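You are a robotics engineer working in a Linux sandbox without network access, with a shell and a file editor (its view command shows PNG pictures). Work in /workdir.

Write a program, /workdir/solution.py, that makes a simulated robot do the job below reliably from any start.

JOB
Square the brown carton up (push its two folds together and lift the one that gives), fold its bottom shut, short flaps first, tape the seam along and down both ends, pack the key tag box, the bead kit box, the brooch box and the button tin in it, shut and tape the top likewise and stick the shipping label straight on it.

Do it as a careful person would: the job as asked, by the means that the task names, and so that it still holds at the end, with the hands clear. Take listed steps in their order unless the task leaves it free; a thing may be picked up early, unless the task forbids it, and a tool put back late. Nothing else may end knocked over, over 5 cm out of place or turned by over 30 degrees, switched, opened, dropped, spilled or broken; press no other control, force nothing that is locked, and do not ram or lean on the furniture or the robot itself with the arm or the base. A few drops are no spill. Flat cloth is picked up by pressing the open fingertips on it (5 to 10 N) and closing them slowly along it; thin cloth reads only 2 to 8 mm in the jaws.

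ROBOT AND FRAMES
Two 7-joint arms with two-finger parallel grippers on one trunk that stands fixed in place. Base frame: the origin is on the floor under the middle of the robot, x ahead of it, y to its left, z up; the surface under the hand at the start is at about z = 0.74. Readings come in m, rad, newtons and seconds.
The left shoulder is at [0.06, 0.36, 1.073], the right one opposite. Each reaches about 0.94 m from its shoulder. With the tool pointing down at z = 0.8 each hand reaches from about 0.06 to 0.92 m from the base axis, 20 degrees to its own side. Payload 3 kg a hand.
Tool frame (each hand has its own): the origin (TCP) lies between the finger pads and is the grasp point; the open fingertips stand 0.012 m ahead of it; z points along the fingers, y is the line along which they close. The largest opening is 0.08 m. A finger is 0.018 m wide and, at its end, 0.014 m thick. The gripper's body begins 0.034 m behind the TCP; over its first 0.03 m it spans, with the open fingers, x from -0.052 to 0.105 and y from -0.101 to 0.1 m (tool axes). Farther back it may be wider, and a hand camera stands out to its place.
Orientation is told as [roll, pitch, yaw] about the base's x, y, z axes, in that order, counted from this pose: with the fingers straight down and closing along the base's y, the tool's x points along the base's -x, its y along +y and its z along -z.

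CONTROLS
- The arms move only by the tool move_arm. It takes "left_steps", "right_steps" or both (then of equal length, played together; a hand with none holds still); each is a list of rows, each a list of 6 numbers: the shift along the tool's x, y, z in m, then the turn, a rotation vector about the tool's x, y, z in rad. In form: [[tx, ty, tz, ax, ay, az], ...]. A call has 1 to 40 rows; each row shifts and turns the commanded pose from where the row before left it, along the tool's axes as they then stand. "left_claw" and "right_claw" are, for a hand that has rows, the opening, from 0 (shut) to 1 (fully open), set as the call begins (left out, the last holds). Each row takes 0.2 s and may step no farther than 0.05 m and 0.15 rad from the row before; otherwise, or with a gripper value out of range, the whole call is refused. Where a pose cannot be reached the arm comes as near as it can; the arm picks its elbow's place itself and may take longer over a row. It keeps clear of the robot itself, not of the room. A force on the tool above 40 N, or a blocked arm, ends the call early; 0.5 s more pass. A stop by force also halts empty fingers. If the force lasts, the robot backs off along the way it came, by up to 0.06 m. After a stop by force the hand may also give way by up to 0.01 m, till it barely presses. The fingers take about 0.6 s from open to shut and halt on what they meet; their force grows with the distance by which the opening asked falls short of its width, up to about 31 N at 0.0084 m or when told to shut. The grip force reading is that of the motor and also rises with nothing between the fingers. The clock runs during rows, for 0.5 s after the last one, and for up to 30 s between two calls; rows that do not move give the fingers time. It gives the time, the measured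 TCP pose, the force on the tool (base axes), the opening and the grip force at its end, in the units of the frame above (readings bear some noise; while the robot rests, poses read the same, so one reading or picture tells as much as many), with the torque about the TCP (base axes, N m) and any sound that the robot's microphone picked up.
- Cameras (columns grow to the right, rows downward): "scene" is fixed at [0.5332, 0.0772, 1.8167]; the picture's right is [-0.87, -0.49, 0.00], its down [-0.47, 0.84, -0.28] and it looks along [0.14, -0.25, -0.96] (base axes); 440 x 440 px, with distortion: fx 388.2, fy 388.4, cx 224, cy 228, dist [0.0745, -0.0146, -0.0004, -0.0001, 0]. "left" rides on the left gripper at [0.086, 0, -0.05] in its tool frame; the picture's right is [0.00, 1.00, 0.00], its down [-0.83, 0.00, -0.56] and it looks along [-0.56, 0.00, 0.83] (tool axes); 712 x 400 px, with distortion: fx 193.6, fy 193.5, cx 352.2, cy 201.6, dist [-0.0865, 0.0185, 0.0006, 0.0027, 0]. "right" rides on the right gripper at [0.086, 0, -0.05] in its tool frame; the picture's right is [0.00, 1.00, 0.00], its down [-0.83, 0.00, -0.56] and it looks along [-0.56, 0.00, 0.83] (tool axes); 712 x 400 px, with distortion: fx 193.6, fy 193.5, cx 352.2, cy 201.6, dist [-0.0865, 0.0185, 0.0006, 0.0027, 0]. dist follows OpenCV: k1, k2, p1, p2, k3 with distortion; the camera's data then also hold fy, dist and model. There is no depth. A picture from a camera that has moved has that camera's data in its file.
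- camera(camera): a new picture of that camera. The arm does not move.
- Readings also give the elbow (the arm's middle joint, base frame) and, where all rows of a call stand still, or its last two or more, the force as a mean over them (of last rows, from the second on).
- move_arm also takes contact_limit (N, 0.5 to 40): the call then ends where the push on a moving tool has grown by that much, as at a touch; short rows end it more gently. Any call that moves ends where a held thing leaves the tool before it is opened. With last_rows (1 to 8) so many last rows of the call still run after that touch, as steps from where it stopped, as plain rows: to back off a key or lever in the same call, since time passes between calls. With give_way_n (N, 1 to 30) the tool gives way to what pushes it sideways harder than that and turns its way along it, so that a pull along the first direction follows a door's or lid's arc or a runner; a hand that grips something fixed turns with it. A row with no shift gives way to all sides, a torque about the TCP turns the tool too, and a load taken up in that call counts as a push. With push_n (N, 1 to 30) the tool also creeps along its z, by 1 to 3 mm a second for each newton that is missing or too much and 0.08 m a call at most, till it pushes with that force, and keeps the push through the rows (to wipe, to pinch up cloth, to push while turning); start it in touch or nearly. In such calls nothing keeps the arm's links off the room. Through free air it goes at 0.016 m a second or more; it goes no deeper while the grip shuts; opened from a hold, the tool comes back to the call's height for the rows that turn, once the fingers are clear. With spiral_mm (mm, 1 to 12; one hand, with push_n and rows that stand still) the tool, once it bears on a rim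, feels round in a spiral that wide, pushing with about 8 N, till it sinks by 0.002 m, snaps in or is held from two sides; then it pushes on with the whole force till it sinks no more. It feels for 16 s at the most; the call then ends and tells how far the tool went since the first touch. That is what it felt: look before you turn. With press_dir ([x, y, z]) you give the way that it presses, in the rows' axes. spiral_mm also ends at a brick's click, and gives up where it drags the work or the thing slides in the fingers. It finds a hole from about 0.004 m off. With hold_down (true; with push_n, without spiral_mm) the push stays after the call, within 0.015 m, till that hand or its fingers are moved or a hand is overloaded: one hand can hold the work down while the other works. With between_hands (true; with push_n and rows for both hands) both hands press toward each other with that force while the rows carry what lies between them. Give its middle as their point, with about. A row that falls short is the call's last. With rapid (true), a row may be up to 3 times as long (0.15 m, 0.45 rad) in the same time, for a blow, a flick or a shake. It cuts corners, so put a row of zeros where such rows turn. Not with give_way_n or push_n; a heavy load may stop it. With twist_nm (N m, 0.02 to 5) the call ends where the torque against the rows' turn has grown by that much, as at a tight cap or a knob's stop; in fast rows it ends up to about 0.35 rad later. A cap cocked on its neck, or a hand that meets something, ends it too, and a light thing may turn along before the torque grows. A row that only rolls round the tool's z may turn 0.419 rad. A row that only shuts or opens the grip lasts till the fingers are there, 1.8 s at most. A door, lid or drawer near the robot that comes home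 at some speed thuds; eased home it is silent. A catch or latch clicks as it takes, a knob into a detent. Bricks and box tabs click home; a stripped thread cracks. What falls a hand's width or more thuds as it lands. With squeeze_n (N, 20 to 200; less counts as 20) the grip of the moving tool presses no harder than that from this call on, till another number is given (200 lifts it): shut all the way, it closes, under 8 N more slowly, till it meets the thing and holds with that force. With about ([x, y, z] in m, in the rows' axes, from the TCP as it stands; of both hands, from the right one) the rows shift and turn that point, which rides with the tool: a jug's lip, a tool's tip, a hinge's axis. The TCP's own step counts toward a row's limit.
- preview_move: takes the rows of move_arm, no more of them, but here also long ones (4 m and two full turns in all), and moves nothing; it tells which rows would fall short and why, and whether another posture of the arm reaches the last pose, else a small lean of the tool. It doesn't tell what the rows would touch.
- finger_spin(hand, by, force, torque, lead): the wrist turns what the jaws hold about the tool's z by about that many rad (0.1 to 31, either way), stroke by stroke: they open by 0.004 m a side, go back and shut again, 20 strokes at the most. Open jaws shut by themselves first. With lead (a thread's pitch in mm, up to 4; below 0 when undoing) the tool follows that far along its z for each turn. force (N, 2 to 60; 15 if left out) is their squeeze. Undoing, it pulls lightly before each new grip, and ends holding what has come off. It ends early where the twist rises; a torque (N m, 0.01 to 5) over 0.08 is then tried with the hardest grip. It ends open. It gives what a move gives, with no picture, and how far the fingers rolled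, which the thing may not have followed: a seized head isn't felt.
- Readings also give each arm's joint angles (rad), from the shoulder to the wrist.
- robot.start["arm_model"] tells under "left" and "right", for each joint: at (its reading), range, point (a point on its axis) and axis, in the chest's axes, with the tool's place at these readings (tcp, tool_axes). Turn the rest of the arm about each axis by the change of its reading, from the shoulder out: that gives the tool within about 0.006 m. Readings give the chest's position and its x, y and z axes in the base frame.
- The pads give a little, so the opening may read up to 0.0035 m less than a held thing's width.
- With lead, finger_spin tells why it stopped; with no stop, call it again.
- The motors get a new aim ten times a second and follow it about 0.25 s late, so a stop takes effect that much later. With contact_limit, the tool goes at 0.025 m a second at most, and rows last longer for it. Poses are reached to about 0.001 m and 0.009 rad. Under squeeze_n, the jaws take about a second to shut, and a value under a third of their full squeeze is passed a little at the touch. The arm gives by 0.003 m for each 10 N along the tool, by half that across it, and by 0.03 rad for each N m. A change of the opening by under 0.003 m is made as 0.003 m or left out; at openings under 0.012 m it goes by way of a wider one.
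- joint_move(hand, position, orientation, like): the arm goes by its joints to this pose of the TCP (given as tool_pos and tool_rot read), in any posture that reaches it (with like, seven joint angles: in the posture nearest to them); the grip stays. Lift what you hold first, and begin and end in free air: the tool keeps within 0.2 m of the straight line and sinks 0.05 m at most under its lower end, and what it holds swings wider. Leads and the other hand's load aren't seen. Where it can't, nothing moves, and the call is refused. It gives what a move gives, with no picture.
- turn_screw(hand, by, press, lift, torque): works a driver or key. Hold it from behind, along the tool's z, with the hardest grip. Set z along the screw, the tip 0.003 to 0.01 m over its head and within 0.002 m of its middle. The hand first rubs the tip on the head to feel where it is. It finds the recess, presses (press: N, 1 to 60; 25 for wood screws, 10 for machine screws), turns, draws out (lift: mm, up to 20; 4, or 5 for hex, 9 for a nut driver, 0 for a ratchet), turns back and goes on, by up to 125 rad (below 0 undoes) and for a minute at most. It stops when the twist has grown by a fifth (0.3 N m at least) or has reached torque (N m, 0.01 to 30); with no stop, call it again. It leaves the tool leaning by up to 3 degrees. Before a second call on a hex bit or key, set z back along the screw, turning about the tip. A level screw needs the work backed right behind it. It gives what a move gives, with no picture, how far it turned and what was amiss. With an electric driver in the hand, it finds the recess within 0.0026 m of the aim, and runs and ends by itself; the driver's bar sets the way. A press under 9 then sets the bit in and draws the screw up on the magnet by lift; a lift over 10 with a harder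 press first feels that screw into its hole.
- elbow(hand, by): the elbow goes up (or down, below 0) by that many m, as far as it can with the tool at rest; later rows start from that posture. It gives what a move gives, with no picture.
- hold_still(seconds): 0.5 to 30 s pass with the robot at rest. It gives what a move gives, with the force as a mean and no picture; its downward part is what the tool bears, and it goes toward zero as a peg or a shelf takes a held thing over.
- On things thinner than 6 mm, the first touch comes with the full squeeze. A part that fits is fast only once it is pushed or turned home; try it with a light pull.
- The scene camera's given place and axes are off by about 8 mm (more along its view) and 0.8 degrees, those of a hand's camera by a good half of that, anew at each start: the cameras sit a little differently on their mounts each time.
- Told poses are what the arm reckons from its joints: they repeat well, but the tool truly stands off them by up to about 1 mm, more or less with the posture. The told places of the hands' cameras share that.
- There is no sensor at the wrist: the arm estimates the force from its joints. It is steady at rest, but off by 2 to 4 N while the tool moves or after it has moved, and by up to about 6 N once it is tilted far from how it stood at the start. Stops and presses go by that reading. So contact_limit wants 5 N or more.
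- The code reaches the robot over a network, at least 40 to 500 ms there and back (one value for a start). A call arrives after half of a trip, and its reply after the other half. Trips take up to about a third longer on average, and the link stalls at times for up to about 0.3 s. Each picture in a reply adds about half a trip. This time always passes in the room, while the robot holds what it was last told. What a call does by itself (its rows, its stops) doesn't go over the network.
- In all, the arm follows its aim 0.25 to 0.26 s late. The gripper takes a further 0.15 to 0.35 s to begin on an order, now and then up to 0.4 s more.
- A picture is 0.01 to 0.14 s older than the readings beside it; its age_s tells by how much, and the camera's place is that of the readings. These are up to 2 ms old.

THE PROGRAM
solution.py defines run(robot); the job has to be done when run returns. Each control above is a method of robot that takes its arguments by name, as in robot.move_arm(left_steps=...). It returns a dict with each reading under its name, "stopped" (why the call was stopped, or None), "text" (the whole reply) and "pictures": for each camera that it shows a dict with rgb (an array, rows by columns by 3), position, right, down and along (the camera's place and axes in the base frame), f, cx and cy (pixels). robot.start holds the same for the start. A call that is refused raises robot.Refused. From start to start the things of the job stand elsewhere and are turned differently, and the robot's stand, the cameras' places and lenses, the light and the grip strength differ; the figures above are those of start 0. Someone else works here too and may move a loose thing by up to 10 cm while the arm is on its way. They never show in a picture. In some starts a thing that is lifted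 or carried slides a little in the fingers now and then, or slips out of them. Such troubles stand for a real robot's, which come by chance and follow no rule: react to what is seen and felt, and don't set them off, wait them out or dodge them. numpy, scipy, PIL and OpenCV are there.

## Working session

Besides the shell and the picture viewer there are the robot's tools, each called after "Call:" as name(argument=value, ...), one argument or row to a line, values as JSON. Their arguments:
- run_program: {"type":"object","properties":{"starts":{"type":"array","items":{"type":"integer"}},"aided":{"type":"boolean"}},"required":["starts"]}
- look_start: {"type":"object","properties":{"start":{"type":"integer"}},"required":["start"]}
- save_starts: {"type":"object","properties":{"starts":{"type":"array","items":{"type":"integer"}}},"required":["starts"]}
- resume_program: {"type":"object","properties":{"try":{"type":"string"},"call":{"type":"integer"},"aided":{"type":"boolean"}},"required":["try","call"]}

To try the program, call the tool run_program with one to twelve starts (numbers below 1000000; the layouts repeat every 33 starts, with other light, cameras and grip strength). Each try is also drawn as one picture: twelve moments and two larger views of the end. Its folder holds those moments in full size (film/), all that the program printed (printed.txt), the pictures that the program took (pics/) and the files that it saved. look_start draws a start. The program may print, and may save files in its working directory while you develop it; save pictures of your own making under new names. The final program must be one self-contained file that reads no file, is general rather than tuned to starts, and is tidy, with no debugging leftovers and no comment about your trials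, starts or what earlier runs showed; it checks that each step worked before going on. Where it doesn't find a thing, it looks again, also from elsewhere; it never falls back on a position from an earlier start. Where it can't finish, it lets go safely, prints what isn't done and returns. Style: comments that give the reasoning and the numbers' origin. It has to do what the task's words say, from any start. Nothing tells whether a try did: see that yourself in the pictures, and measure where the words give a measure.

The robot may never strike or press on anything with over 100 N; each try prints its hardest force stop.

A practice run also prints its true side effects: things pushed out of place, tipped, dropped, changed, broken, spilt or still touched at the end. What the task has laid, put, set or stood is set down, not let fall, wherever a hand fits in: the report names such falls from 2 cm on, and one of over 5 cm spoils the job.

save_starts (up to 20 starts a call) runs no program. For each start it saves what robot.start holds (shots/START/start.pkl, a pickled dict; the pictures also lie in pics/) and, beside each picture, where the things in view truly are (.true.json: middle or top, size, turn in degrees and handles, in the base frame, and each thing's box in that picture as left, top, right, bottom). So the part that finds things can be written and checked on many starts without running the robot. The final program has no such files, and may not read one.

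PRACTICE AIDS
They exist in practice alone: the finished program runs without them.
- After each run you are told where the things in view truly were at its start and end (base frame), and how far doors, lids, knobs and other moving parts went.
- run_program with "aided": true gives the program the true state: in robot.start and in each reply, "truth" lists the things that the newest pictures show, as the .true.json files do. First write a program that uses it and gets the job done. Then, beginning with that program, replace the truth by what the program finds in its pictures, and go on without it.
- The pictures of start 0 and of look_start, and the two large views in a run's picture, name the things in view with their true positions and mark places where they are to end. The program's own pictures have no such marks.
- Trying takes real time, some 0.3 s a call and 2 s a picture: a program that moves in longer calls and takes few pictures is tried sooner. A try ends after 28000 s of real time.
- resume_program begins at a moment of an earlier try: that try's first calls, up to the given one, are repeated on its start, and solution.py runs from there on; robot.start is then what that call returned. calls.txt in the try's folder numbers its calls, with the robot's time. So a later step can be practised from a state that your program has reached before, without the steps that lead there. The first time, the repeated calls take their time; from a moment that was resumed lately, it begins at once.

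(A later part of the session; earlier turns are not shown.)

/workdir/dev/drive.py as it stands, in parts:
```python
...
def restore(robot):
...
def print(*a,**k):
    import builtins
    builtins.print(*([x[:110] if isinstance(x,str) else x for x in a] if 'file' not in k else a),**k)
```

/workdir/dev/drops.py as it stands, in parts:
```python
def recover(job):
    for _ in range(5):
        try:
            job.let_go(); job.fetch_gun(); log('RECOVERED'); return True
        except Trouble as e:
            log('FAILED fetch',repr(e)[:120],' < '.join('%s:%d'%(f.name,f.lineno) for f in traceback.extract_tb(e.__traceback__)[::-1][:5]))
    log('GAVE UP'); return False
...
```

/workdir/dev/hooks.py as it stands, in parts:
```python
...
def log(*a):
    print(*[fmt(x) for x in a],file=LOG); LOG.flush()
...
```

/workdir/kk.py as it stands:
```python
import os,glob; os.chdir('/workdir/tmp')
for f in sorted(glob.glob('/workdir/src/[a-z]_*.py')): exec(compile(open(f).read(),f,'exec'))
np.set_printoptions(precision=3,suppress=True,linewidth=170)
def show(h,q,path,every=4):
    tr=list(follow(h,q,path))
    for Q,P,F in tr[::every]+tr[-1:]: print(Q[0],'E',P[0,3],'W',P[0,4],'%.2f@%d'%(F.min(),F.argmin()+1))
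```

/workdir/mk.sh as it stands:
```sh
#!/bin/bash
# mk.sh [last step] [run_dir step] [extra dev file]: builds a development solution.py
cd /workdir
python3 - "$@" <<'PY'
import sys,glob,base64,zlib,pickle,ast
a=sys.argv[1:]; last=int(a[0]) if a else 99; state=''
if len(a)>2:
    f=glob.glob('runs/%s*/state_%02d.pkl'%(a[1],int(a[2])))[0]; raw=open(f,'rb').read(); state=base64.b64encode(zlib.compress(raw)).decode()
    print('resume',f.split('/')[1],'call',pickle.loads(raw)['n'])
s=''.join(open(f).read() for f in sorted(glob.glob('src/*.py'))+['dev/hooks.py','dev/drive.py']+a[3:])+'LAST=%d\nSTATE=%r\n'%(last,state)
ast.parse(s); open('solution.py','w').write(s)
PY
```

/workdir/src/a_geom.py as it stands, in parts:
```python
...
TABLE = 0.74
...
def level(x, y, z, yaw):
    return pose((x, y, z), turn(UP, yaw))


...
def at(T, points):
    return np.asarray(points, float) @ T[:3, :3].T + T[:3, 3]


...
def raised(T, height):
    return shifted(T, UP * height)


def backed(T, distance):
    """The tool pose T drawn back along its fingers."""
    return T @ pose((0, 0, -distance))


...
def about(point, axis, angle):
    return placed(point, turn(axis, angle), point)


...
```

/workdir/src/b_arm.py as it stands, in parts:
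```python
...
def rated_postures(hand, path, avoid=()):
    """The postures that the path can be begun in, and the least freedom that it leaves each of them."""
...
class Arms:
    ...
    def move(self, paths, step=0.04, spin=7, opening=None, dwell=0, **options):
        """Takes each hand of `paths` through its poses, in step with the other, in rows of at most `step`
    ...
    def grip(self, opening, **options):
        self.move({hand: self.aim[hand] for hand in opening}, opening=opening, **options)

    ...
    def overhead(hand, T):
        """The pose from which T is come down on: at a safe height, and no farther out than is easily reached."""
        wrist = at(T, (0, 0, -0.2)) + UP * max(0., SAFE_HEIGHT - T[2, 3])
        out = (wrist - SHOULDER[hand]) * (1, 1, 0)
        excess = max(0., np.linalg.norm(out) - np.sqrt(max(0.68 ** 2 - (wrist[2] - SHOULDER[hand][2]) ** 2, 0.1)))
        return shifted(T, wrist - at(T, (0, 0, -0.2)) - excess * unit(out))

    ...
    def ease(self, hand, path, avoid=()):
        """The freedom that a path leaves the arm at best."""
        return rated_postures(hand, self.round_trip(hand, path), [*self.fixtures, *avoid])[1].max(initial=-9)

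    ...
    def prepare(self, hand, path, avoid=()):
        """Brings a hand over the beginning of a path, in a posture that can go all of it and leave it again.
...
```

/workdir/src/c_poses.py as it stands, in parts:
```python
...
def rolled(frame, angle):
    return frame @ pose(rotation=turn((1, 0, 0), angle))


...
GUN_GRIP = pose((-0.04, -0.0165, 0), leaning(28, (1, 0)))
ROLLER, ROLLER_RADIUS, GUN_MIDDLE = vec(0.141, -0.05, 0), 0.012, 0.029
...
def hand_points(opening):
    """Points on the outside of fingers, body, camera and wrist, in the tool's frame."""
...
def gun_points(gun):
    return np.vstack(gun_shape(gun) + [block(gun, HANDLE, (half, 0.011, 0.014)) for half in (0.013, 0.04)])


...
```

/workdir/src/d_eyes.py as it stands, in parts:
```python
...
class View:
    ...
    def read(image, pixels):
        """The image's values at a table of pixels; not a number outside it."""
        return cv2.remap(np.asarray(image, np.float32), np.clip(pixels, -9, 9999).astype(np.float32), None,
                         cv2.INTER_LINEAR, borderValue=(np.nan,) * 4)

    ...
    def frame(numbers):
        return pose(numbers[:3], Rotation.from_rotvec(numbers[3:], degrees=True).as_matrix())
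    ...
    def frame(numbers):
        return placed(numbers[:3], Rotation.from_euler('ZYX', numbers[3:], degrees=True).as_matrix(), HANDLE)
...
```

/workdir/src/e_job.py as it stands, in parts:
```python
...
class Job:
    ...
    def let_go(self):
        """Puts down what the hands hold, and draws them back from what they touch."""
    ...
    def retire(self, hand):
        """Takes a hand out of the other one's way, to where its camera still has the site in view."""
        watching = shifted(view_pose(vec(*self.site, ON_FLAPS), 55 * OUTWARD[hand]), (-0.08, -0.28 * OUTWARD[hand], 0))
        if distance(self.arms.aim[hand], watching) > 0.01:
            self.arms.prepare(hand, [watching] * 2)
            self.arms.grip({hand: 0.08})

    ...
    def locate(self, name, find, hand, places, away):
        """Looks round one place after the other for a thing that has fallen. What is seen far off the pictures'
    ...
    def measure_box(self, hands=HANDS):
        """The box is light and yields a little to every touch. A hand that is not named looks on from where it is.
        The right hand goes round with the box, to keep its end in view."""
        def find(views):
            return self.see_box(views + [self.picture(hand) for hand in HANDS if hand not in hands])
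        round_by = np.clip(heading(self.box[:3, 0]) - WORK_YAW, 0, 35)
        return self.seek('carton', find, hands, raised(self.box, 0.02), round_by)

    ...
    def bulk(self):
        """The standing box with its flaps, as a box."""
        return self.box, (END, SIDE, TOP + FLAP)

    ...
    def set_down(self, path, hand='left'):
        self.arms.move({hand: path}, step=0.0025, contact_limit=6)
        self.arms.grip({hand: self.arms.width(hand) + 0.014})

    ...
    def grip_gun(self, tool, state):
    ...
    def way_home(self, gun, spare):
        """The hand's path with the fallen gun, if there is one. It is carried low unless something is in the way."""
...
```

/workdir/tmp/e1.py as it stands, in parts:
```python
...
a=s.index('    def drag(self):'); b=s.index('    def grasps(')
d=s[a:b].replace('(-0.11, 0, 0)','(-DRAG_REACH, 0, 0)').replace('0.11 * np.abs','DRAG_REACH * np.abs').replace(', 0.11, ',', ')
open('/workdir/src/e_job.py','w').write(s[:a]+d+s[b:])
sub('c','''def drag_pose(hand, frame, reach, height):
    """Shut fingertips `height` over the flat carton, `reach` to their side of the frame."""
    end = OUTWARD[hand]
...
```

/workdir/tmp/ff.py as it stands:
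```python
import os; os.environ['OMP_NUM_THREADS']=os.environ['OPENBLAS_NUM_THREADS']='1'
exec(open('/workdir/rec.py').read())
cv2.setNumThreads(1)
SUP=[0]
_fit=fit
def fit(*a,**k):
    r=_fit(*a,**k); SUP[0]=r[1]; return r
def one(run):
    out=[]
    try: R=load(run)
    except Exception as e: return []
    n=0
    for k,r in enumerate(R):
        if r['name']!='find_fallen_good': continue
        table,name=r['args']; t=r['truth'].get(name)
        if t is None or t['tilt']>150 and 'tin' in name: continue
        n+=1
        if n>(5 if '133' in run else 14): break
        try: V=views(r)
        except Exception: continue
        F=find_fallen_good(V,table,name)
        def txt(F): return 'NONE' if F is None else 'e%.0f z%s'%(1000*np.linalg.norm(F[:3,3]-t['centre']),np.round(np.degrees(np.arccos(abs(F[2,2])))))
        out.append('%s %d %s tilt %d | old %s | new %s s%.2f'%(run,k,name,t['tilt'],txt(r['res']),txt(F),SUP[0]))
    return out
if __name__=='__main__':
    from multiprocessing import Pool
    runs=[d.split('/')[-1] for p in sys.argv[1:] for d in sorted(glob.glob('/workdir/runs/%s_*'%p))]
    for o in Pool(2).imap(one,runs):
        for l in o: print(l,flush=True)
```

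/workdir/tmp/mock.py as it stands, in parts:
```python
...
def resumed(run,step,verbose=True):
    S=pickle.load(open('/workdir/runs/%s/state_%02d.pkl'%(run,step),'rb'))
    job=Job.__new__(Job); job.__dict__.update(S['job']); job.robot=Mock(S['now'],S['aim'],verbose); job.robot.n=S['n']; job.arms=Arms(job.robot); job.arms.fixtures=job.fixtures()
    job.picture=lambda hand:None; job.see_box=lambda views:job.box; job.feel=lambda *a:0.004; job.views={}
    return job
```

```bash
cd /workdir; for r in runs/13[03]_start* runs/128_start*; do n=$(grep -n "^STEP 2" $r/log.txt | head -1 | cut -d: -f1); [ -z "$n" ] && continue; echo "== $r"; tail -n +$n $r/log.txt | sed '/^STEP 3/,$d' | sed 's/ q\[[^]]*\]//g' | grep -B1 -A2 -E "L \[[^]]* 0\.7(89|9|91|92|88)\].*w0.0(39|40).* R " | grep -v "^--" | head -12 | cut -c1-135 | grep "w0.0[34].*w0.0[34]" | awk 'NR>1' | head -3; done 2>/dev/null | head -110
```

```text
== runs/130_start13
#81 t183  L [0.549 0.084 0.791] F[0.4 14.6 0.1] w0.0403 R [0.557 -0.303 0.752] F[-2 -15.4 3.4] w0.0395 
#82 t188  L [0.55 0.082 0.79] F[-0.7 31.3 4.3] w0.0403 R [0.557 -0.302 0.752] F[-3.2 -33.9 5.5] w0.0395 
#83 t192  L [0.55 0.08 0.753] F[0.4 11.3 5.5] w0.0403 R [0.557 -0.297 0.808] F[-0.3 -9.7 -0.1] w0.0395 
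== runs/130_start20
#102 t192  L [0.545 0.082 0.791] F[1.1 14.3 -1.1] w0.0398 R [0.558 -0.303 0.752] F[1.4 -16.3 1.7] w0.0400 
#103 t196  L [0.546 0.081 0.791] F[-1.1 30.3 1.6] w0.0398 R [0.558 -0.303 0.752] F[-2.1 -33.9 4.7] w0.0400 
#104 t200  L [0.545 0.079 0.754] F[-0.7 13.3 6.5] w0.0398 R [0.558 -0.297 0.808] F[-0.4 -11.8 1.3] w0.0400 
== runs/130_start23
#70 t153  L [0.538 0.044 0.789] F[-1.1 15.4 -1.1] w0.0398 R [0.549 -0.342 0.752] F[1 -14.1 2.3] w0.0398 
#71 t157  L [0.54 0.043 0.789] F[-0.6 32.3 3.3] w0.0398 R [0.549 -0.341 0.752] F[0.4 -31.1 4.3] w0.0398 
#72 t161  L [0.537 0.041 0.753] F[-0.9 14 4.7] w0.0398 R [0.548 -0.336 0.808] F[-0.3 -9.9 2.4] w0.0398 
== runs/130_start25
#88 t196  L [0.603 0.082 0.79] F[-0.5 13 -0.6] w0.0399 R [0.641 -0.303 0.752] F[0.6 -14 -2.6] w0.0397 
#89 t200  L [0.604 0.081 0.79] F[-4.2 29.2 2.7] w0.0399 R [0.641 -0.302 0.752] F[1.4 -29.2 -2.1] w0.0397 
#90 t204  L [0.603 0.078 0.754] F[-3.4 11.8 9.3] w0.0399 R [0.641 -0.296 0.81] F[0.5 -10.9 -0.8] w0.0397 
== runs/130_start26
#90 t177  L [0.629 0.078 0.792] F[-0.3 13.2 1.8] w0.0397 R [0.621 -0.308 0.752] F[-2.5 -12.3 1.3] w0.0397 
#91 t181  L [0.631 0.077 0.792] F[-0.2 29.2 5.5] w0.0397 R [0.622 -0.307 0.752] F[-4.5 -27.2 2.4] w0.0397 
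#92 t185  L [0.629 0.075 0.754] F[0.2 12.8 6] w0.0397 R [0.622 -0.302 0.808] F[-2.1 -10.1 1.4] w0.0397 
== runs/130_start29
#83 t171  L [0.565 0.084 0.79] F[0.7 15.6 1.1] w0.0399 R [0.566 -0.303 0.752] F[-0.6 -15 1.4] w0.0398 
#84 t175  L [0.567 0.082 0.79] F[-1.3 32.2 5.1] w0.0399 R [0.566 -0.303 0.752] F[-2.4 -34.6 4.4] w0.0398 
#85 t179  L [0.565 0.08 0.753] F[-3 12 8.9] w0.0401 R [0.565 -0.297 0.808] F[0.4 -11 0.7] w0.0398 
== runs/130_start31
#99 t193  L [0.562 0.08 0.791] F[-0.2 12.3 -1.2] w0.0400 R [0.569 -0.305 0.752] F[-1 -15.6 0.3] w0.0398 
#100 t196  L [0.564 0.078 0.791] F[0.7 -0.9 -0.6] w0.0400 R [0.569 -0.305 0.752] F[-0.2 -2.3 -1] w0.0398 >> stopped in row 9 (left hand
#113 t217  L [0.561 0.081 0.753] F[0.8 10.4 4.8] w0.0400 R [0.571 -0.306 0.752] F[-0.7 -12.5 4] w0.0400 
== runs/130_start32
#81 t174  L [0.567 0.064 0.791] F[0.9 13.8 -0.7] w0.0400 R [0.575 -0.322 0.752] F[0.5 -13.4 1] w0.0400 
#82 t178  L [0.569 0.062 0.791] F[0 30.7 1.9] w0.0400 R [0.575 -0.322 0.752] F[-3.1 -31.3 6.6] w0.0400 
#83 t182  L [0.568 0.06 0.754] F[0.5 12.1 8.4] w0.0400 R [0.576 -0.316 0.808] F[-0.6 -10 0.6] w0.0400 
== runs/130_start4
#91 t174  L [0.527 0.102 0.792] F[-1.3 16.1 -0.1] w0.0405 R [0.546 -0.284 0.753] F[-1.6 -15 3.9] w0.0401 
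#92 t178  L [0.529 0.1 0.791] F[-3.7 34.9 3.4] w0.0408 R [0.546 -0.283 0.753] F[-1.3 -34.5 6] w0.0401 
#93 t182  L [0.527 0.099 0.753] F[-0.3 13.5 2.9] w0.0405 R [0.546 -0.277 0.808] F[0.7 -10 2.5] w0.0401 
== runs/133_start19
#92 t204  L [0.599 0.082 0.791] F[-0.3 15.8 0] w0.0400 R [0.609 -0.304 0.753] F[-1.5 -16.4 3.5] w0.0400 
#93 t209  L [0.601 0.081 0.791] F[-2.7 29.9 2.3] w0.0402 R [0.61 -0.304 0.753] F[-2.6 -32.1 5.8] w0.0400 
#94 t213  L [0.6 0.079 0.753] F[-1.8 11.5 5.1] w0.0402 R [0.609 -0.298 0.808] F[-1.9 -11.1 0] w0.0400 
== runs/133_start21
#68 t131  L [0.621 0.084 0.79] F[-0.3 13.5 -2.2] w0.0398 R [0.624 -0.302 0.752] F[2.3 -12.9 -3.4] w0.0397 
#69 t133  L [0.621 0.083 0.791] F[0.3 -0.6 -1] w0.0398 R [0.623 -0.301 0.752] F[0.1 1.5 -2.6] w0.0397 >> stopped in row 8 (right hand):
#82 t154  L [0.62 0.087 0.752] F[-1.2 12 2.2] w0.0403 R [0.627 -0.301 0.752] F[-0.9 -10.5 -1.1] w0.0395 
== runs/133_start23
#70 t153  L [0.535 0.044 0.79] F[-0.6 17.6 -0.2] w0.0398 R [0.548 -0.341 0.752] F[-1 -14.6 2.7] w0.0405 
#71 t157  L [0.536 0.043 0.79] F[-1.8 32.5 2.9] w0.0400 R [0.548 -0.341 0.752] F[-2.6 -32.4 4.6] w0.0405 
#72 t161  L [0.536 0.04 0.753] F[-0.5 12.7 5.5] w0.0398 R [0.548 -0.336 0.808] F[0.3 -9.7 2.8] w0.0405 
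== runs/133_start27
#90 t190  L [0.526 0.115 0.791] F[-2.2 14.7 0.8] w0.0400 R [0.524 -0.272 0.752] F[-2.6 -16.5 2.9] w0.0397 
#91 t195  L [0.528 0.113 0.791] F[-1.7 31.9 5.2] w0.0400 R [0.524 -0.272 0.752] F[-4.6 -36 6.1] w0.0397 
#92 t199  L [0.526 0.111 0.754] F[-3.9 13.4 9.7] w0.0400 R [0.524 -0.266 0.809] F[0.9 -11.5 2.2] w0.0394 
== runs/133_start28
#91 t185  L [0.605 0.082 0.792] F[-1.5 13.6 -0.3] w0.0397 R [0.633 -0.303 0.753] F[1.6 -14.1 1.2] w0.0402 
#92 t188  L [0.605 0.081 0.791] F[-1.2 -0.1 0.6] w0.0397 R [0.632 -0.302 0.753] F[0.6 -1 0] w0.0400 >> stopped in row 8 (right hand): t
#105 t209  L [0.605 0.085 0.752] F[-2.4 11.2 3.2] w0.0397 R [0.635 -0.302 0.753] F[1.8 -10.8 0.9] w0.0400 
== runs/133_start30
#100 t193  L [0.578 0.082 0.791] F[-1 14.2 -1.3] w0.0394 R [0.602 -0.304 0.752] F[0.9 -14.3 -0.6] w0.0401 
#101 t197  L [0.579 0.081 0.791] F[-3.2 30.2 2.5] w0.0394 R [0.602 -0.303 0.752] F[1.1 -30.8 0] w0.0401 
#102 t201  L [0.578 0.078 0.754] F[-1.5 9.2 2.6] w0.0394 R [0.602 -0.298 0.809] F[0.9 -9.7 1] w0.0398 
== runs/133_start31
#90 t176  L [0.561 0.082 0.79] F[-0.9 15.3 -0.4] w0.0400 R [0.568 -0.304 0.752] F[-0.8 -15.6 3.6] w0.0400 
#91 t180  L [0.563 0.08 0.79] F[-2.8 29.6 3.6] w0.0400 R [0.568 -0.303 0.753] F[-3.9 -34.9 5.9] w0.0400 
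#92 t184  L [0.562 0.078 0.753] F[0.2 12.5 6.3] w0.0400 R [0.568 -0.298 0.808] F[0.1 -11.5 -0.2] w0.0400 
```

```bash
cd /workdir; cat > dev/dC.py <<'EOF'
def run(robot):
    global laying_poses
    job,S=restore(robot); arms=job.arms; job.measure_box(); home=job.gun; proper=laying_poses
    def wrong(home,spare):
        leans=[(home,roll) for roll in (-40,-52,40,52)]+[(spare@level(0,0,0,yaw),-95) for yaw in (-45,0,45,90)]
        tipped=[frame@about(ROLLER,(0,1,0),pitch)@about((0,-0.06*np.sign(roll),-GUN_MIDDLE),(1,0,0),roll) for frame,roll in leans for pitch in (0,-15,15)]
        return [raised(gun,TABLE-gun_points(gun)[:,2].min()) for gun in tipped]
    for yaw in YAWS:
        log('DROP upside down',yaw); laying_poses=wrong; job.gun=rolled(level(job.front+0.22,-0.46,TABLE+GUN_MIDDLE,yaw),180)
        spare=level(job.front+0.2,-0.48,TABLE+GUN_MIDDLE,-90)
        for _ in range(4):
            try:
                job.retire('left'); gun=job.locate('tape gun',find_fallen_gun,'right',[spare[:2,3],home[:2,3]],0.46)
                if gun[2,2]<-0.9: break
                path=job.way_home(gun,spare)
                if path is None: break
                arms.prepare('right',path,[job.bulk()]); arms.move({'right':path[0]}); job.grip_gun(path[1],'astray')
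                arms.move({'right':path[2:-2]+[raised(path[-2],0.02)]},step=0.025,spin=6); job.set_down([raised(path[-2],-0.015)],'right')
                arms.move({'right':path[-1]},opening={'right':0.08},step=0.01)
            except Trouble as e: log('FAILED drop',repr(e)[:100]); job.let_go()
        log('DROP done'); laying_poses=proper; job.gun=home; job.gun_state='astray'
        if not recover(job): return
    log('DONE')
YAWS=[-60,150,0]
EOF
./mk.sh 99 133_start21 5 dev/drops.py dev/dC.py
```

```text
resume 133_start21 call 172
```

Call:
resume_program(
  try="133_start21",
  call=172,
  aided=true,
)

```text
start 21: the program ran to its end; ended at 685 s after 139 calls; force stops 1, the hardest at 40 N; side effects: none; picture: runs/135_start21/film.png
truly, at the start (base frame, m): brown carton middle [0.707, -0.031, 0.742], turned -102.0 degrees; key tag box middle [0.56, 0.02, 0.754], turned -102.0 degrees; brown carton inside top [0.663, -0.022, 0.818], turned -102.0 degrees; bead kit box middle [0.631, 0.213, 0.757], turned -175.0 degrees; brooch box middle [0.744, 0.255, 0.756], turned -164.0 degrees; button tin middle [0.744, 0.151, 0.754], turned -95.0 degrees; shipping label middle [0.875, 0.167, 0.815], turned -75.0 degrees; brown carton back bottom flap middle [0.589, -0.159, 0.751], turned to 0.0 degrees (shut 90.0, open 0.0); brown carton back wall middle [0.676, -0.178, 0.751], turned to 178.0 degrees (shut 90.0, open 0.0); brown carton front bottom flap middle [0.62, -0.013, 0.742], turned to 0.0 degrees (shut 90.0, open 0.0); brown carton left bottom flap middle [0.631, 0.021, 0.748], turned to 0.0 degrees (shut 90.0, open 0.0); brown carton back top flap middle [0.763, -0.196, 0.751], turned to 0.0 degrees (shut 90.0, open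 0.0); brown carton left wall middle [0.714, 0.003, 0.748], turned to 2.0 degrees (shut 90.0, open 0.0); label feeder middle [0.9, 0.173, 0.777], turned -75.0 degrees; brown carton front top flap middle [0.794, -0.049, 0.742], turned to 0.0 degrees (shut 90.0, open 0.0); brown carton left top flap middle [0.797, -0.014, 0.748], turned to 0.0 degrees (shut 90.0, open 0.0)
truly, at the end (base frame, m): brown carton middle [0.54, -0.122, 0.866], turned -83.0 degrees; key tag box middle [0.576, 0.321, 0.754], turned 180.0 degrees; brown carton inside top [0.616, -0.112, 0.911], turned -83.0 degrees; bead kit box middle [0.631, 0.213, 0.757], turned -175.0 degrees; brooch box middle [0.744, 0.255, 0.756], turned -164.0 degrees; button tin middle [0.68, 0.32, 0.754], turned -95.0 degrees; shipping label middle [0.875, 0.167, 0.815], turned -75.0 degrees; red tape gun middle [0.844, -0.468, 0.769], turned 11.0 degrees
truly, parts that move: brown carton back bottom flap turns from 90 (shut) to 0 (open) degrees: 0 at the start, -1.4 to 90.3 on the way, 45.1 at the end; brown carton back wall turns from 90 (shut) to 0 (open) degrees: 178 at the start, 45 to 178 on the way, 92.6 at the end; brown carton front bottom flap turns from 90 (shut) to 0 (open) degrees: 0 at the start, 0 to 90.3 on the way, 45.5 at the end; brown carton left bottom flap turns from 90 (shut) to 0 (open) degrees: 0 at the start, 0 to 149.4 on the way, 89.5 at the end; brown carton back top flap turns from 90 (shut) to 0 (open) degrees: 0 at the start, -0.4 to 3 on the way, 0.9 at the end; brown carton left wall turns from 90 (shut) to 0 (open) degrees: 2 at the start, 2 to 135 on the way, 87.4 at the end; brown carton front top flap turns from 90 (shut) to 0 (open) degrees: 0 at the start, 0 to 2.1 on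 the way, 2.1 at the end; brown carton left top flap turns from 90 (shut) to 0 (open) degrees: 0 at the start, 0 to 0.2 on the way, 0.2 at the end
```

```bash
cd /workdir; grep -E "SEE|PLAN|FAIL|RECOV|DROP|DONE|GAVE|thud" runs/135_start21/log.txt | cut -c1-170
```

```text
  SEE#179 box at [0.616 -0.116 -83.089] skew 3 flaps [88 87 52 47] e -0.3 -0.7 0.6 s0.67 true z0.866 [89 90 45 46] walls [87 93 87]
DROP upside down -60
  SEE#191 fallen [0.845 -0.466 0.77] ypr [12 -0 -0] s0.72 true ([0.844, -0.468, 0.769], 11.0, 0)
  SEE#202 fallen [0.844 -0.466 0.77] ypr [12 -0 -1] s0.71 true ([0.844, -0.468, 0.769], 11.0, 0)
  PLAN none
DROP done
  SEE#213 fallen [0.845 -0.466 0.769] ypr [12 0 0] s0.72 true ([0.844, -0.468, 0.769], 11.0, 0)
  SEE#223 fallen [0.844 -0.467 0.77] ypr [12 -0 -2] s0.70 true ([0.844, -0.468, 0.769], 11.0, 0)
RECOVERED
DROP upside down 150
  SEE#234 fallen [0.845 -0.465 0.769] ypr [12 -0 -0] s0.74 true ([0.844, -0.468, 0.769], 11.0, 0)
  SEE#245 fallen [0.844 -0.466 0.77] ypr [13 0 0] s0.68 true ([0.844, -0.468, 0.769], 11.0, 0)
  PLAN none
DROP done
  SEE#256 fallen [0.845 -0.466 0.77] ypr [12 0 0] s0.70 true ([0.844, -0.468, 0.769], 11.0, 0)
  SEE#266 fallen [0.844 -0.466 0.77] ypr [12 -0 -1] s0.67 true ([0.844, -0.468, 0.769], 11.0, 0)
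RECOVERED
DROP upside down 0
  SEE#279 fallen [0.845 -0.466 0.769] ypr [12 -0 0] s0.73 true ([0.844, -0.468, 0.769], 11.0, 0)
  SEE#290 fallen [0.844 -0.467 0.77] ypr [12 -0 -1] s0.70 true ([0.844, -0.468, 0.769], 11.0, 0)
  PLAN none
DROP done
  SEE#301 fallen [0.845 -0.465 0.769] ypr [13 0 0] s0.72 true ([0.844, -0.468, 0.769], 11.0, 0)
  SEE#311 fallen [0.844 -0.467 0.769] ypr [12 -0 -1] s0.70 true ([0.844, -0.468, 0.769], 11.0, 0)
RECOVERED
DONE
```

```bash
cd /workdir; cat > dev/dC.py <<'EOF'
def run(robot):
    job,S=restore(robot); arms=job.arms; job.measure_box(); job.retire('left')
    for yaws in YAWS:
        log('DROP upside down',yaws)
        try:
            tool=job.gun@GUN_GRIP; arms.prepare('right',[raised(tool,0.17),tool]); arms.move({'right':raised(tool,0.17)}); job.grip_gun(tool,'astray')
            arms.move({'right':raised(tool,0.3)})
            C=[rolled(level(job.front+0.25,-0.5,TABLE+h,y),r)@GUN_GRIP for h in (0.2,0.24,0.28) for y in yaws for r in (150,-150,135,-135)]
            C=[T for T in C if at(T,hand_points(0.08))[:,2].min()>TABLE+0.03]
            E=[arms.ease('right',[T,T],[job.bulk()]) for T in C]; T=C[int(np.argmax(np.minimum(E,0.15)))]; log('ease',max(E))
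            arms.prepare('right',[T,T],[job.bulk()]); arms.move({'right':T},step=0.02)
            arms.grip({'right':0.08}); arms.move({'right':backed(T,0.03)},dwell=5); arms.move({'right':raised(arms.aim['right'],0.1)},dwell=5)
        except Trouble as e: log('FAILED drop',repr(e)[:100])
        job.gun_state='astray'
        if not recover(job): return
    log('DONE')
YAWS=[(-90,-60,-120),(90,60,120),(0,30,-30,180,150,210)]
EOF
./mk.sh 99 133_start21 5 dev/drops.py dev/dC.py
```

```text
resume 133_start21 call 172
```

Call:
resume_program(
  try="133_start21",
  call=172,
  aided=true,
)

```text
start 21: the program ran to its end; ended at 809 s after 192 calls; force stops 0; side effects: none; picture: runs/136_start21/film.png
truly, at the start (base frame, m): brown carton middle [0.707, -0.031, 0.742], turned -102.0 degrees; key tag box middle [0.56, 0.02, 0.754], turned -102.0 degrees; brown carton inside top [0.663, -0.022, 0.818], turned -102.0 degrees; bead kit box middle [0.631, 0.213, 0.757], turned -175.0 degrees; brooch box middle [0.744, 0.255, 0.756], turned -164.0 degrees; button tin middle [0.744, 0.151, 0.754], turned -95.0 degrees; shipping label middle [0.875, 0.167, 0.815], turned -75.0 degrees; brown carton back bottom flap middle [0.589, -0.159, 0.751], turned to 0.0 degrees (shut 90.0, open 0.0); brown carton back wall middle [0.676, -0.178, 0.751], turned to 178.0 degrees (shut 90.0, open 0.0); brown carton front bottom flap middle [0.62, -0.013, 0.742], turned to 0.0 degrees (shut 90.0, open 0.0); brown carton left bottom flap middle [0.631, 0.021, 0.748], turned to 0.0 degrees (shut 90.0, open 0.0); brown carton back top flap middle [0.763, -0.196, 0.751], turned to 0.0 degrees (shut 90.0, open 0.0); brown carton left wall middle [0.714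, 0.003, 0.748], turned to 2.0 degrees (shut 90.0, open 0.0); label feeder middle [0.9, 0.173, 0.777], turned -75.0 degrees; brown carton front top flap middle [0.794, -0.049, 0.742], turned to 0.0 degrees (shut 90.0, open 0.0); brown carton left top flap middle [0.797, -0.014, 0.748], turned to 0.0 degrees (shut 90.0, open 0.0)
truly, at the end (base frame, m): brown carton middle [0.54, -0.122, 0.866], turned -83.0 degrees; key tag box middle [0.576, 0.321, 0.754], turned 180.0 degrees; brown carton inside top [0.616, -0.112, 0.911], turned -83.0 degrees; bead kit box middle [0.631, 0.213, 0.757], turned -175.0 degrees; brooch box middle [0.744, 0.255, 0.756], turned -164.0 degrees; button tin middle [0.68, 0.32, 0.754], turned -95.0 degrees; shipping label middle [0.875, 0.167, 0.815], turned -75.0 degrees; red tape gun middle [0.841, -0.466, 0.769], turned 12.0 degrees
truly, parts that move: brown carton back bottom flap turns from 90 (shut) to 0 (open) degrees: 0 at the start, 0 to 45.1 on the way, 45.1 at the end; brown carton back wall turns from 90 (shut) to 0 (open) degrees: 178 at the start, 92.6 to 178 on the way, 92.6 at the end; brown carton front bottom flap turns from 90 (shut) to 0 (open) degrees: 0 at the start, 0 to 45.5 on the way, 45.5 at the end; brown carton left bottom flap turns from 90 (shut) to 0 (open) degrees: 0 at the start, 0 to 89.5 on the way, 89.5 at the end; brown carton back top flap turns from 90 (shut) to 0 (open) degrees: 0 at the start, 0 to 0.9 on the way, 0.9 at the end; brown carton left wall turns from 90 (shut) to 0 (open) degrees: 2 at the start, 2 to 87.4 on the way, 87.4 at the end; brown carton front top flap turns from 90 (shut) to 0 (open) degrees: 0 at the start, 0 to 2.1 on the way, 2.1 at the end; brown carton left top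 flap turns from 90 (shut) to 0 (open) degrees: 0 at the start, 0 to 0.2 on the way, 0.2 at the end
```

```bash
cd /workdir; grep -E "SEE|PLAN|FAIL|RECOV|DROP|DONE|GAVE|thud|ease" runs/136_start21/log.txt | cut -c1-170
```

```text
  SEE#179 box at [0.616 -0.116 -83.153] skew 3 flaps [88 87 51 46] e -0.3 -0.6 0.6 s0.65 true z0.866 [89 90 45 46] walls [87 93 87]
DROP upside down (-90, -60, -120)
ease 0.4556
FAILED drop Hindered('the right arm finds no way')
  SEE#209 fallen [0.83 -0.467 0.769] ypr [7 -0 -0] s0.71 true ([0.83, -0.469, 0.769], 6.0, 0)
  SEE#219 fallen [0.83 -0.468 0.77] ypr [7 -0 -1] s0.69 true ([0.83, -0.469, 0.769], 6.0, 0)
RECOVERED
DROP upside down (90, 60, 120)
ease 0.7073
FAILED drop Hindered('the right arm finds no way')
  SEE#249 fallen [0.808 -0.464 0.77] ypr [7 -0 -1] s0.72 true ([0.807, -0.466, 0.769], 6.0, 0)
  SEE#259 fallen [0.808 -0.465 0.771] ypr [7 -1 -3] s0.72 true ([0.807, -0.466, 0.769], 6.0, 0)
  PLAN grip [-0.045 -0.017 0.003] z [0 -0 -1] laid ypr [-0 0 -0]
  SEE#281 fallen [0.841 -0.464 0.77] ypr [13 -0 -1] s0.67 true ([0.841, -0.465, 0.769], 12.0, 0)
RECOVERED
DROP upside down (0, 30, -30, 180, 150, 210)
ease 0.4858
FAILED drop Hindered('the right arm finds no way')
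  SEE#311 fallen [0.819 -0.459 0.77] ypr [13 -1 -2] s0.74 true ([0.818, -0.461, 0.769], 12.0, 0)
  SEE#321 fallen [0.818 -0.459 0.77] ypr [13 -0 -3] s0.69 true ([0.818, -0.461, 0.769], 12.0, 0)
  PLAN grip [-0.045 -0.017 0.003] z [0 -0 -1] laid ypr [-0 0 -0]
FAILED fetch Slipped('what was held has left the hand') arrive:305 < move:290 < fetch_gun:1855 < recover:2223
  SEE#342 fallen [0.734 -0.486 0.769] ypr [15 -0 0] s0.72 true ([0.734, -0.488, 0.769], 14.0, 0)
  PLAN grip [-0.045 -0.017 0.003] z [-0 0 -1] laid ypr [-0 0 0]
  SEE#364 fallen [0.841 -0.464 0.77] ypr [13 -0 -1] s0.69 true ([0.841, -0.466, 0.769], 12.0, 0)
RECOVERED
DONE
```

```bash
cd /workdir; cat > tmp/stage.py <<'EOF'
exec(open('/workdir/tmp/mock.py').read())
job=resumed('133_start21',5,False); arms=job.arms; tool=job.gun@GUN_GRIP
for r in (120,-120,140,-140):
    out=''
    for y in range(-180,180,45):
        F=level(job.front+0.25,-0.5,TABLE+0.24,y)
        path=[raised(tool,0.17),tool,raised(tool,0.24),F@GUN_GRIP]+[rolled(F,r*s)@GUN_GRIP for s in (0.5,1)]
        e=rated_postures('right',[arms.overhead('right',path[0])]+path,[*arms.fixtures,job.bulk()])[1].max(initial=-9)
        out+=' %4d:%5.2f'%(y,e)
    print(r,'low %.2f'%(at(path[-1],hand_points(0.08))[:,2].min()-TABLE),out)
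EOF
cd tmp; python3 stage.py
```

```text
120 low 0.07  -180:-9.00 -135:-1.58  -90: 0.15  -45:-0.34    0: 0.03   45:-9.00   90:-9.00  135:-9.00
-120 low 0.10  -180:-9.00 -135:-9.00  -90:-9.00  -45:-0.16    0: 0.18   45:-0.96   90:-2.85  135:-9.00
140 low 0.02  -180:-9.00 -135:-1.41  -90: 0.15  -45:-0.47    0:-0.11   45:-9.00   90:-9.00  135:-9.00
-140 low 0.05  -180:-9.00 -135:-9.00  -90:-9.00  -45:-0.16    0: 0.17   45:-1.28   90:-3.37  135:-9.00
```

```bash
cd /workdir; awk 'length>120{print FILENAME":"FNR": "length}' src/*.py; grep -n -i -E "#.*\b(trial|start [0-9]|earlier run|run [0-9]|debug|todo|tried|found that|layout)" src/*.py; grep -n -E "open\(|pickle|truth|print\(" src/*.py; cat src/*.py > tmp/all.py; python3 - <<'EOF'
import ast,re,collections
s=open('/workdir/tmp/all.py').read(); t=ast.parse(s)
names=[]
for n in ast.walk(t):
    if isinstance(n,(ast.FunctionDef,ast.ClassDef)): names.append(n.name)
for n in t.body:
    if isinstance(n,ast.Assign):
        names+= [x.id for tg in n.targets for x in ast.walk(tg) if isinstance(x,ast.Name)]
    if isinstance(n,(ast.Import,ast.ImportFrom)): names+=[(a.asname or a.name) for a in n.names]
print('unused:',[n for n in set(names) if len(re.findall(r'\b'+n+r'\b',s))<2])
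EOF
cd tmp; (timeout 100 python3 ff.py 128 130 133 2>&1 | tail -25 | cut -c1-170) & (timeout 100 python3 world.py 21 22 1 2>&1 | tail -8 | cut -c1-170); wait
```

```text
src/d_eyes.py:211: 123
src/d_eyes.py:302: 123
src/d_eyes.py:319: 122
src/d_eyes.py:351: 123
src/d_eyes.py:388: 123
src/d_eyes.py:408: 121
src/d_eyes.py:417: 126
src/e_job.py:184: 124
src/e_job.py:218: 121
src/e_job.py:376: 123
src/e_job.py:393: 125
src/e_job.py:400: 125
src/e_job.py:444: 121
src/e_job.py:592: 121
src/e_job.py:616: 122
src/e_job.py:620: 125
src/e_job.py:621: 123
src/e_job.py:780: 122
src/e_job.py:45:                print('Trouble in %s: %s' % (name, trouble))
src/e_job.py:935:            print('Not done: %s.' % ', '.join(name for name, _ in steps[number:]))
src/e_job.py:937:    print('The carton is packed, taped and labelled.')
unused: ['run', 'optimize']
== 25/1 site [ 0.62 -0.11]   (0s)
== 26/1 site [ 0.62 -0.11]   (0s)
== 27/1 site [ 0.62 -0.11]   (0s)
== 28/1 site [ 0.62 -0.11]   (0s)
== 29/1 site [ 0.62 -0.11]   (0s)
== 30/1 site [ 0.62 -0.11]   (0s)
== 31/1 site [ 0.62 -0.11]   (0s)
== 32/1 site [ 0.62 -0.11]   (0s)
128_start14 10 bead kit box tilt 33 | old e3 z35.0 | new e3 z36.0 s0.88
128_start14 11 bead kit box tilt 23 | old e2 z23.0 | new e2 z23.0 s0.87
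128_start14 12 bead kit box tilt 0 | old e3 z2.0 | new e2 z2.0 s0.88
128_start14 14 brooch box tilt 93 | old e2 z88.0 | new e3 z84.0 s0.91
128_start14 15 brooch box tilt 134 | old e2 z46.0 | new e3 z42.0 s0.97
128_start14 16 brooch box tilt 180 | old e2 z3.0 | new e2 z1.0 s0.78
128_start14 18 button tin tilt 0 | old e73 z57.0 | new e67 z65.0 s0.70
128_start14 19 button tin tilt 0 | old e2 z6.0 | new e2 z1.0 s0.90
130_start13 64 key tag box tilt 0 | old e2 z3.0 | new e2 z5.0 s0.86
130_start20 8 button tin tilt 0 | old e3 z10.0 | new e3 z1.0 s1.00
130_start21 14 key tag box tilt 0 | old e488 z40.0 | new NONE s0.44
130_start21 15 key tag box tilt 0 | old e48 z29.0 | new e4 z6.0 s0.83
130_start21 16 key tag box tilt 0 | old e522 z14.0 | new NONE s0.38
130_start21 17 key tag box tilt 0 | old e56 z27.0 | new e4 z3.0 s0.79
130_start21 18 key tag box tilt 0 | old e556 z22.0 | new NONE s0.41
130_start21 19 key tag box tilt 0 | old e61 z26.0 | new e4 z4.0 s0.71
130_start21 20 key tag box tilt 0 | old e488 z39.0 | new NONE s0.40
130_start21 21 key tag box tilt 0 | old e42 z24.0 | new e1 z2.0 s0.79
130_start21 22 key tag box tilt 0 | old e515 z11.0 | new NONE s0.26
130_start21 23 key tag box tilt 0 | old e58 z27.0 | new e3 z3.0 s0.83
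130_start21 24 key tag box tilt 0 | old e534 z40.0 | new NONE s0.47
130_start21 25 key tag box tilt 0 | old e53 z27.0 | new e5 z3.0 s0.81
130_start25 52 bead kit box tilt 0 | old e1 z4.0 | new e3 z11.0 s0.84
130_start28 8 button tin tilt 0 | old e3 z6.0 | new e2 z1.0 s1.00
130_start28 11 button tin tilt 0 | old e2 z6.0 | new e1 z1.0 s1.00
```

```bash
cd /workdir; sed -n 1,30p src/a_geom.py; sed -n 803,940p src/e_job.py
```

```text
from contextlib import suppress
from functools import partial
from itertools import count, product

import cv2
import numpy as np
from scipy import ndimage, optimize
from scipy.spatial.transform import Rotation

# ---------------------------------------------------------------- geometry
# Poses are 4 x 4 matrices, lengths are in metres and angles in degrees unless said otherwise.

UP = np.array([0., 0., 1.])
TABLE = 0.74


class Trouble(Exception):
    """A step did not work and cannot be made good."""


class Slipped(Trouble):
    """What a hand held has left it."""


class Hindered(Trouble):
    """A hand has stopped short of its aim without touching anything, as it does before the other arm."""


def vec(*values):
    return np.array(values, float)
    def pack(self):
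        if self.goods and self.flaps[3] > -55:
            # Bent to 125 degrees outward, the near flap rests about 70 degrees open.
            out = [opening_pose(self.box, angle) for angle in sweep(self.flaps[3], -125, 7)]
            back = [opening_pose(self.box, angle) for angle in sweep(-125, -75, 7)]
            self.expect(['near'], -72)
            self.bend_near_flap([raised(out[0], 0.025)] + out, back + [raised(back[-1], 0.05)], 0.04)
            if self.flaps[3] > -55:
                raise Trouble('the near flap does not stay open')
        if self.goods:
            self.look_into_box()
            self.settle()
        for name, *how in PACKING:
            if name in self.goods:
                self.put_in(name, *how)
                self.look_into_box()
                if name in self.goods:
                    raise Trouble('the %s is not in the box' % name)
        if self.flaps[3] < -35:
            ways = [raising_paths(self.box, self.flaps[3], yaw) for yaw in (-40, -50, -30)]
            self.expect(['near'], -17)
            self.bend_near_flap(*ways[self.arms.easiest('left', [up + back for up, back in ways], enough=0.15)], 0)
            if self.flaps[3] < -35:
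                raise Trouble('the near flap does not stay up')

    def look_into_box(self):
        """Strikes off the next of the goods if its colour has come into the box. Each shows 600 square mm or more."""
        self.retire('right')
        views = self.look({'left': view_pose(self.box[:3, 3], -55, 0.3, 0)}) + [self.picture('right')]
        if self.see_box(views) is None:
            raise Trouble('the carton is not in its place')
        name, before = next(iter(self.goods)), self.inside
        self.inside = {name: in_box(views[0], self.box, name) for name in self.goods}
        if before and self.inside[name] > before[name] + 250:
            del self.goods[name]

    def put_in(self, name, offset, lean, y, beneath, gap):
        height = gap + self.half[name][2] + (2 * self.half[beneath][2] if beneath else 0)

        def way_in(grasp):
            # It rises over the flaps, and toward the robot where the hand would have to stretch. It goes down
            # 0.015 m short of the far wall, whose flap stands upright, and on till it touches.
            short, tool = min(y, 0.012), self.goods[name] @ grasp
            places = [packing_pose(self.box, *place) for place in
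                      ((short, 0.24), (short, height + 0.004), (y, height), (y, 0.016))]
            spins = [level(0, 0, 0, spin) @ grasp for spin in range(0, 360, 30 if name == 'button tin' else 180)]
            return [shifted(tool, (-0.05 * (tool[0, 3] > 0.7), 0, 0.22))] + [
                min((place @ spin for spin in spins), key=lambda T: T[:3, 0] @ self.box[:3, 1]) for place in places]
        choices, move = [(offset, 0.012, lean, 0)], self.arms.move
        if self.best_grasp(name, choices, way_in)[0] < 0:
            self.put_aside(name)
        risen, over, *way = way_in(self.pick(name, choices, way_in))
        move({'left': [risen, over]}, step=0.03)
        while True:
            try:
                move({'left': raised(way[0], 0.03)}, step=0.015)
                self.set_down(way)
                break
            except Slipped:     # it has fallen straight down, and is taken up from there to be laid in its place
                move({'left': raised(way[0], 0.03)}, opening={'left': 0.08}, step=0.015, dwell=2)
                move({'left': raised(way[0], -0.012)}, step=0.0025, contact_limit=6)
                self.take_hold(name)
        free = raised(self.arms.aim['left'], 0.015)
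        move({'left': [free, raised(way[0], free[2, 3] - way[0][2, 3]), raised(over, -0.04)]}, step=0.015)

    # ------------------------------------------------------------ the label

    def clear_feeder(self):
        """Turns the box for the label, and slides it out of the way of the hand that takes that off the feeder."""
        needed = np.vstack([at(T, hand_points(0.05)) for slant in SLANTS for T in peel_path(self.label, slant)[:5]])

        def drawback(site):
            box = level(*site, ON_BOTTOM, LABEL_YAW)
            moved = np.vstack([block(T, 0, (END, SIDE, TOP)) for T in densify([self.box, box])]
                              + [at(spin_pose(hand, box, END + 0.01), hand_points(0.06)) for hand in HANDS])
            lack = (self.front + 0.095 - site[0], 0.015 - clearance(needed, [(box, (END, SIDE, TOP))]),
                    0.012 - clearance(moved, self.fixtures()))
            return 10 * np.maximum(lack, 0).sum() + np.linalg.norm(site - (0.59, -0.15))
        self.site = min((vec(x, y) for x in sweep(0.5, 0.66, 0.02) for y in sweep(-0.28, 0.06, 0.02)), key=drawback)
        self.spin(LABEL_YAW - heading(self.box[:3, 0]))

    def stick_label(self):
        if self.label is not None:
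            self.clear_feeder()
            self.lay_label()
        self.retire('left')
        self.measure_box(['right'])
        goal = self.box @ LABEL_GOAL
        label = find_stuck_label(list(self.views.values()), goal)
        self.retire('right')
        if label is None or distance(label, goal) > 0.02 or angle_between(label, goal) > 6:
            raise Trouble('the label does not lie straight on the box')

    def lay_label(self):
        goal, avoid, chosen = self.box @ LABEL_GOAL, [(self.box, (END, SIDE, TOP))], []

        def plan(label):
            paths = [peel_path(label, slant) + lay_path(goal, slant) for slant in SLANTS]
            best = self.arms.easiest('left', paths, avoid, enough=0.3)
            chosen.append(SLANTS[best])
            return {'left': paths[best]}
        self.retire('right')
        self.label = self.approach('label', lambda views: find_label(views, self.table), self.label, plan, avoid)
        move, peel, lay = self.arms.move, peel_path(self.label, chosen[-1]), lay_path(goal, chosen[-1])
        move({'left': peel[:2]}, opening={'left': 0.05}, step=0.02)
        move({'left': peel[2:5]}, step=0.006)
        with suppress(Trouble):     # the jolt of the fingers' meeting may count as a blow
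            self.arms.grip({'left': 0}, squeeze_n=200)
        move({'left': peel[5:]}, opening={'left': 0}, step=0.006)
        if on_feeder(self.picture('left'), self.label):
            raise Trouble('the label has stayed on the feeder')
        self.label = None
        move({'left': lay[:2]}, step=0.02)
        move({'left': lay[2:-2]}, step=0.005)
        # The right hand holds the label down while the left one draws its fingers off, and then presses it all on.
        self.arms.prepare('right', [rub_pose(goal, 0.16, 0.06), rub_pose(goal, 0.04, 0)], hand_boxes(lay[-3:]))
        move({'right': rub_pose(goal, 0.16, 0.06)}, opening={'right': 0.04})
        move({'right': [rub_pose(goal, 0.04, 0.03), rub_pose(goal, 0.04, 0.005)]}, step=0.012)
        height = 0.005 - self.feel('right', -UP, 7, 0.0004, 0.02)
        self.arms.grip({'left': 0.012})
        move({'left': lay[-2]}, step=0.004)
        move({'left': lay[-1]}, step=0.015)
        self.retire('left')
        presses = [rub_pose(goal, x, z) for x in sweep(0.02, -0.048, 0.018) for z in (0.012, height, height, 0.012)]
        move({'right': [rub_pose(goal, 0.04, 0.012)] + presses}, step=0.006)


def run(robot):
    job = Job(robot)
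    steps = job.steps()
    for number, (name, step) in enumerate(steps):
        if not job.attempt(name, step):
            print('Not done: %s.' % ', '.join(name for name, _ in steps[number:]))
            return
    print('The carton is packed, taped and labelled.')
```

```bash
cd /workdir; for f in src/d_eyes.py src/e_job.py; do awk 'length>120{print FILENAME":"FNR":"$0}' $f; done; tail -15 tmp/world.py | cut -c1-200
```

```text
src/d_eyes.py:211:        rows, columns = np.nonzero(largest(ndimage.binary_opening(window < 1.45 * np.percentile(window, 6), iterations=2)))
src/d_eyes.py:302:                   [(*place, yaw) for place in places for yaw in range(-90, 90, 180 if name == 'button tin' else 20)], 0.6)
src/d_eyes.py:319:    numbers, support = best_fit(views, good_evidence(views, name), lambda numbers: good_shape(name, half, frame(numbers)),
src/d_eyes.py:351:        guesses += [(*middle, *ahead, roll) for ahead in ((yaw, pitch), (yaw + 180, -pitch)) for roll in range(0, 360, 30)]
src/d_eyes.py:388:        numbers, support = best_fit(views, evidence, shape, [first + shift for first in firsts for shift in shifts], doubt)
src/d_eyes.py:408:    """Whether the label is still in its place. The bare feeder is half as bright as the table, the paper is brighter."""
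src/d_eyes.py:417:                   lambda frame: [block(frame, 0, (*LABEL, 0.0002))], goal[2, 3], [(*goal[:2, 3], heading(goal[:3, 0]))], 0.5)
src/e_job.py:184:                views += self.look({hand: view_pose(vec(x, -0.15 - y * OUTWARD[hand], TABLE), azimuth * OUTWARD[hand], away)
src/e_job.py:218:        return self.fixtures() + [carton] + [(T, self.half[name]) for name, T in self.goods.items() if name not in names]
src/e_job.py:376:            return min((level(*place, TABLE + half[2], yaw) for yaw in range(0, 360, 30 if name == 'button tin' else 180)),
src/e_job.py:393:        surface = at(good, [(x, y, -0.01) for x in sweep(-half[0], half[0], 0.015) for y in sweep(-half[1], half[1], 0.015)])
src/e_job.py:400:                    0.1 * (not self.table[cell_of(place + (0, 0.045))]), np.linalg.norm(place - SHOULDER['left'][:2]) - 0.73)
src/e_job.py:444:            first, last = (placed((*(good[:3, 3] + (gone - reach) * ahead)[:2], height), turn(UP, yaw) @ DOWN, FINGERTIP)
src/e_job.py:592:            # The inner finger presses, first with its outer edge and then with its inner one; the other passes the wall.
src/e_job.py:616:            way = [level(*(self.box[:2, 3] + share * (self.site - self.box[:2, 3])), self.box[2, 3], first + share * part)
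src/e_job.py:620:                return {hand: [raised(spin_pose(hand, frame, reach + beyond), height) for frame in frames] for hand in HANDS}
src/e_job.py:621:            self.arms.prepare_all({hand: both(way[:1], 0.04, 0.1)[hand] + both(way, 0)[hand] for hand in HANDS}, self.site)
src/e_job.py:780:                free = min(room(densify(path[2:-2])), clearance(np.vstack([gun_points(T) for T in densify(way)]), things))
    flags={}
    def flag(key,v): flags[key]=min(flags.get(key,9),v)
    for n,tag,what,worst,free in R.notes:
        if worst[0]<(0.02 if 'lay_label' not in tag else -0.011): flag('%s gap %s/%s'%(tag if what=='move' else 'joint',*worst[1:]),worst[0])
        for h,(f,i) in free.items():
            if f<0.08: flag('%s %s free(%d)'%(tag,h[0],i),f)
    for tag,n,c in R.hits: flag('%s %s'%(tag,n),c)
    return '== %d/%d site %s %s %s (%.0fs)'%(layout,seed,np.round(site,2),' '.join(st['aside']),' '.join(out),time.time()-t0)+''.join('\n     %s %.3f'%kv for kv in flags.items())
def safe(a):
    try: return play(*a)
    except Exception: return '== %s CRASH %s'%(a,traceback.format_exc()[-700:])
if __name__=='__main__':
    from multiprocessing import Pool
    first,last=map(int,sys.argv[1:3]); seeds=list(map(int,sys.argv[3].split(','))); L=list(map(int,sys.argv[4:])) or sorted(HAVE)
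    for r in Pool(os.cpu_count()).imap(safe,[(l,first,last,s) for l in L for s in seeds]): print(r,flush=True)
```

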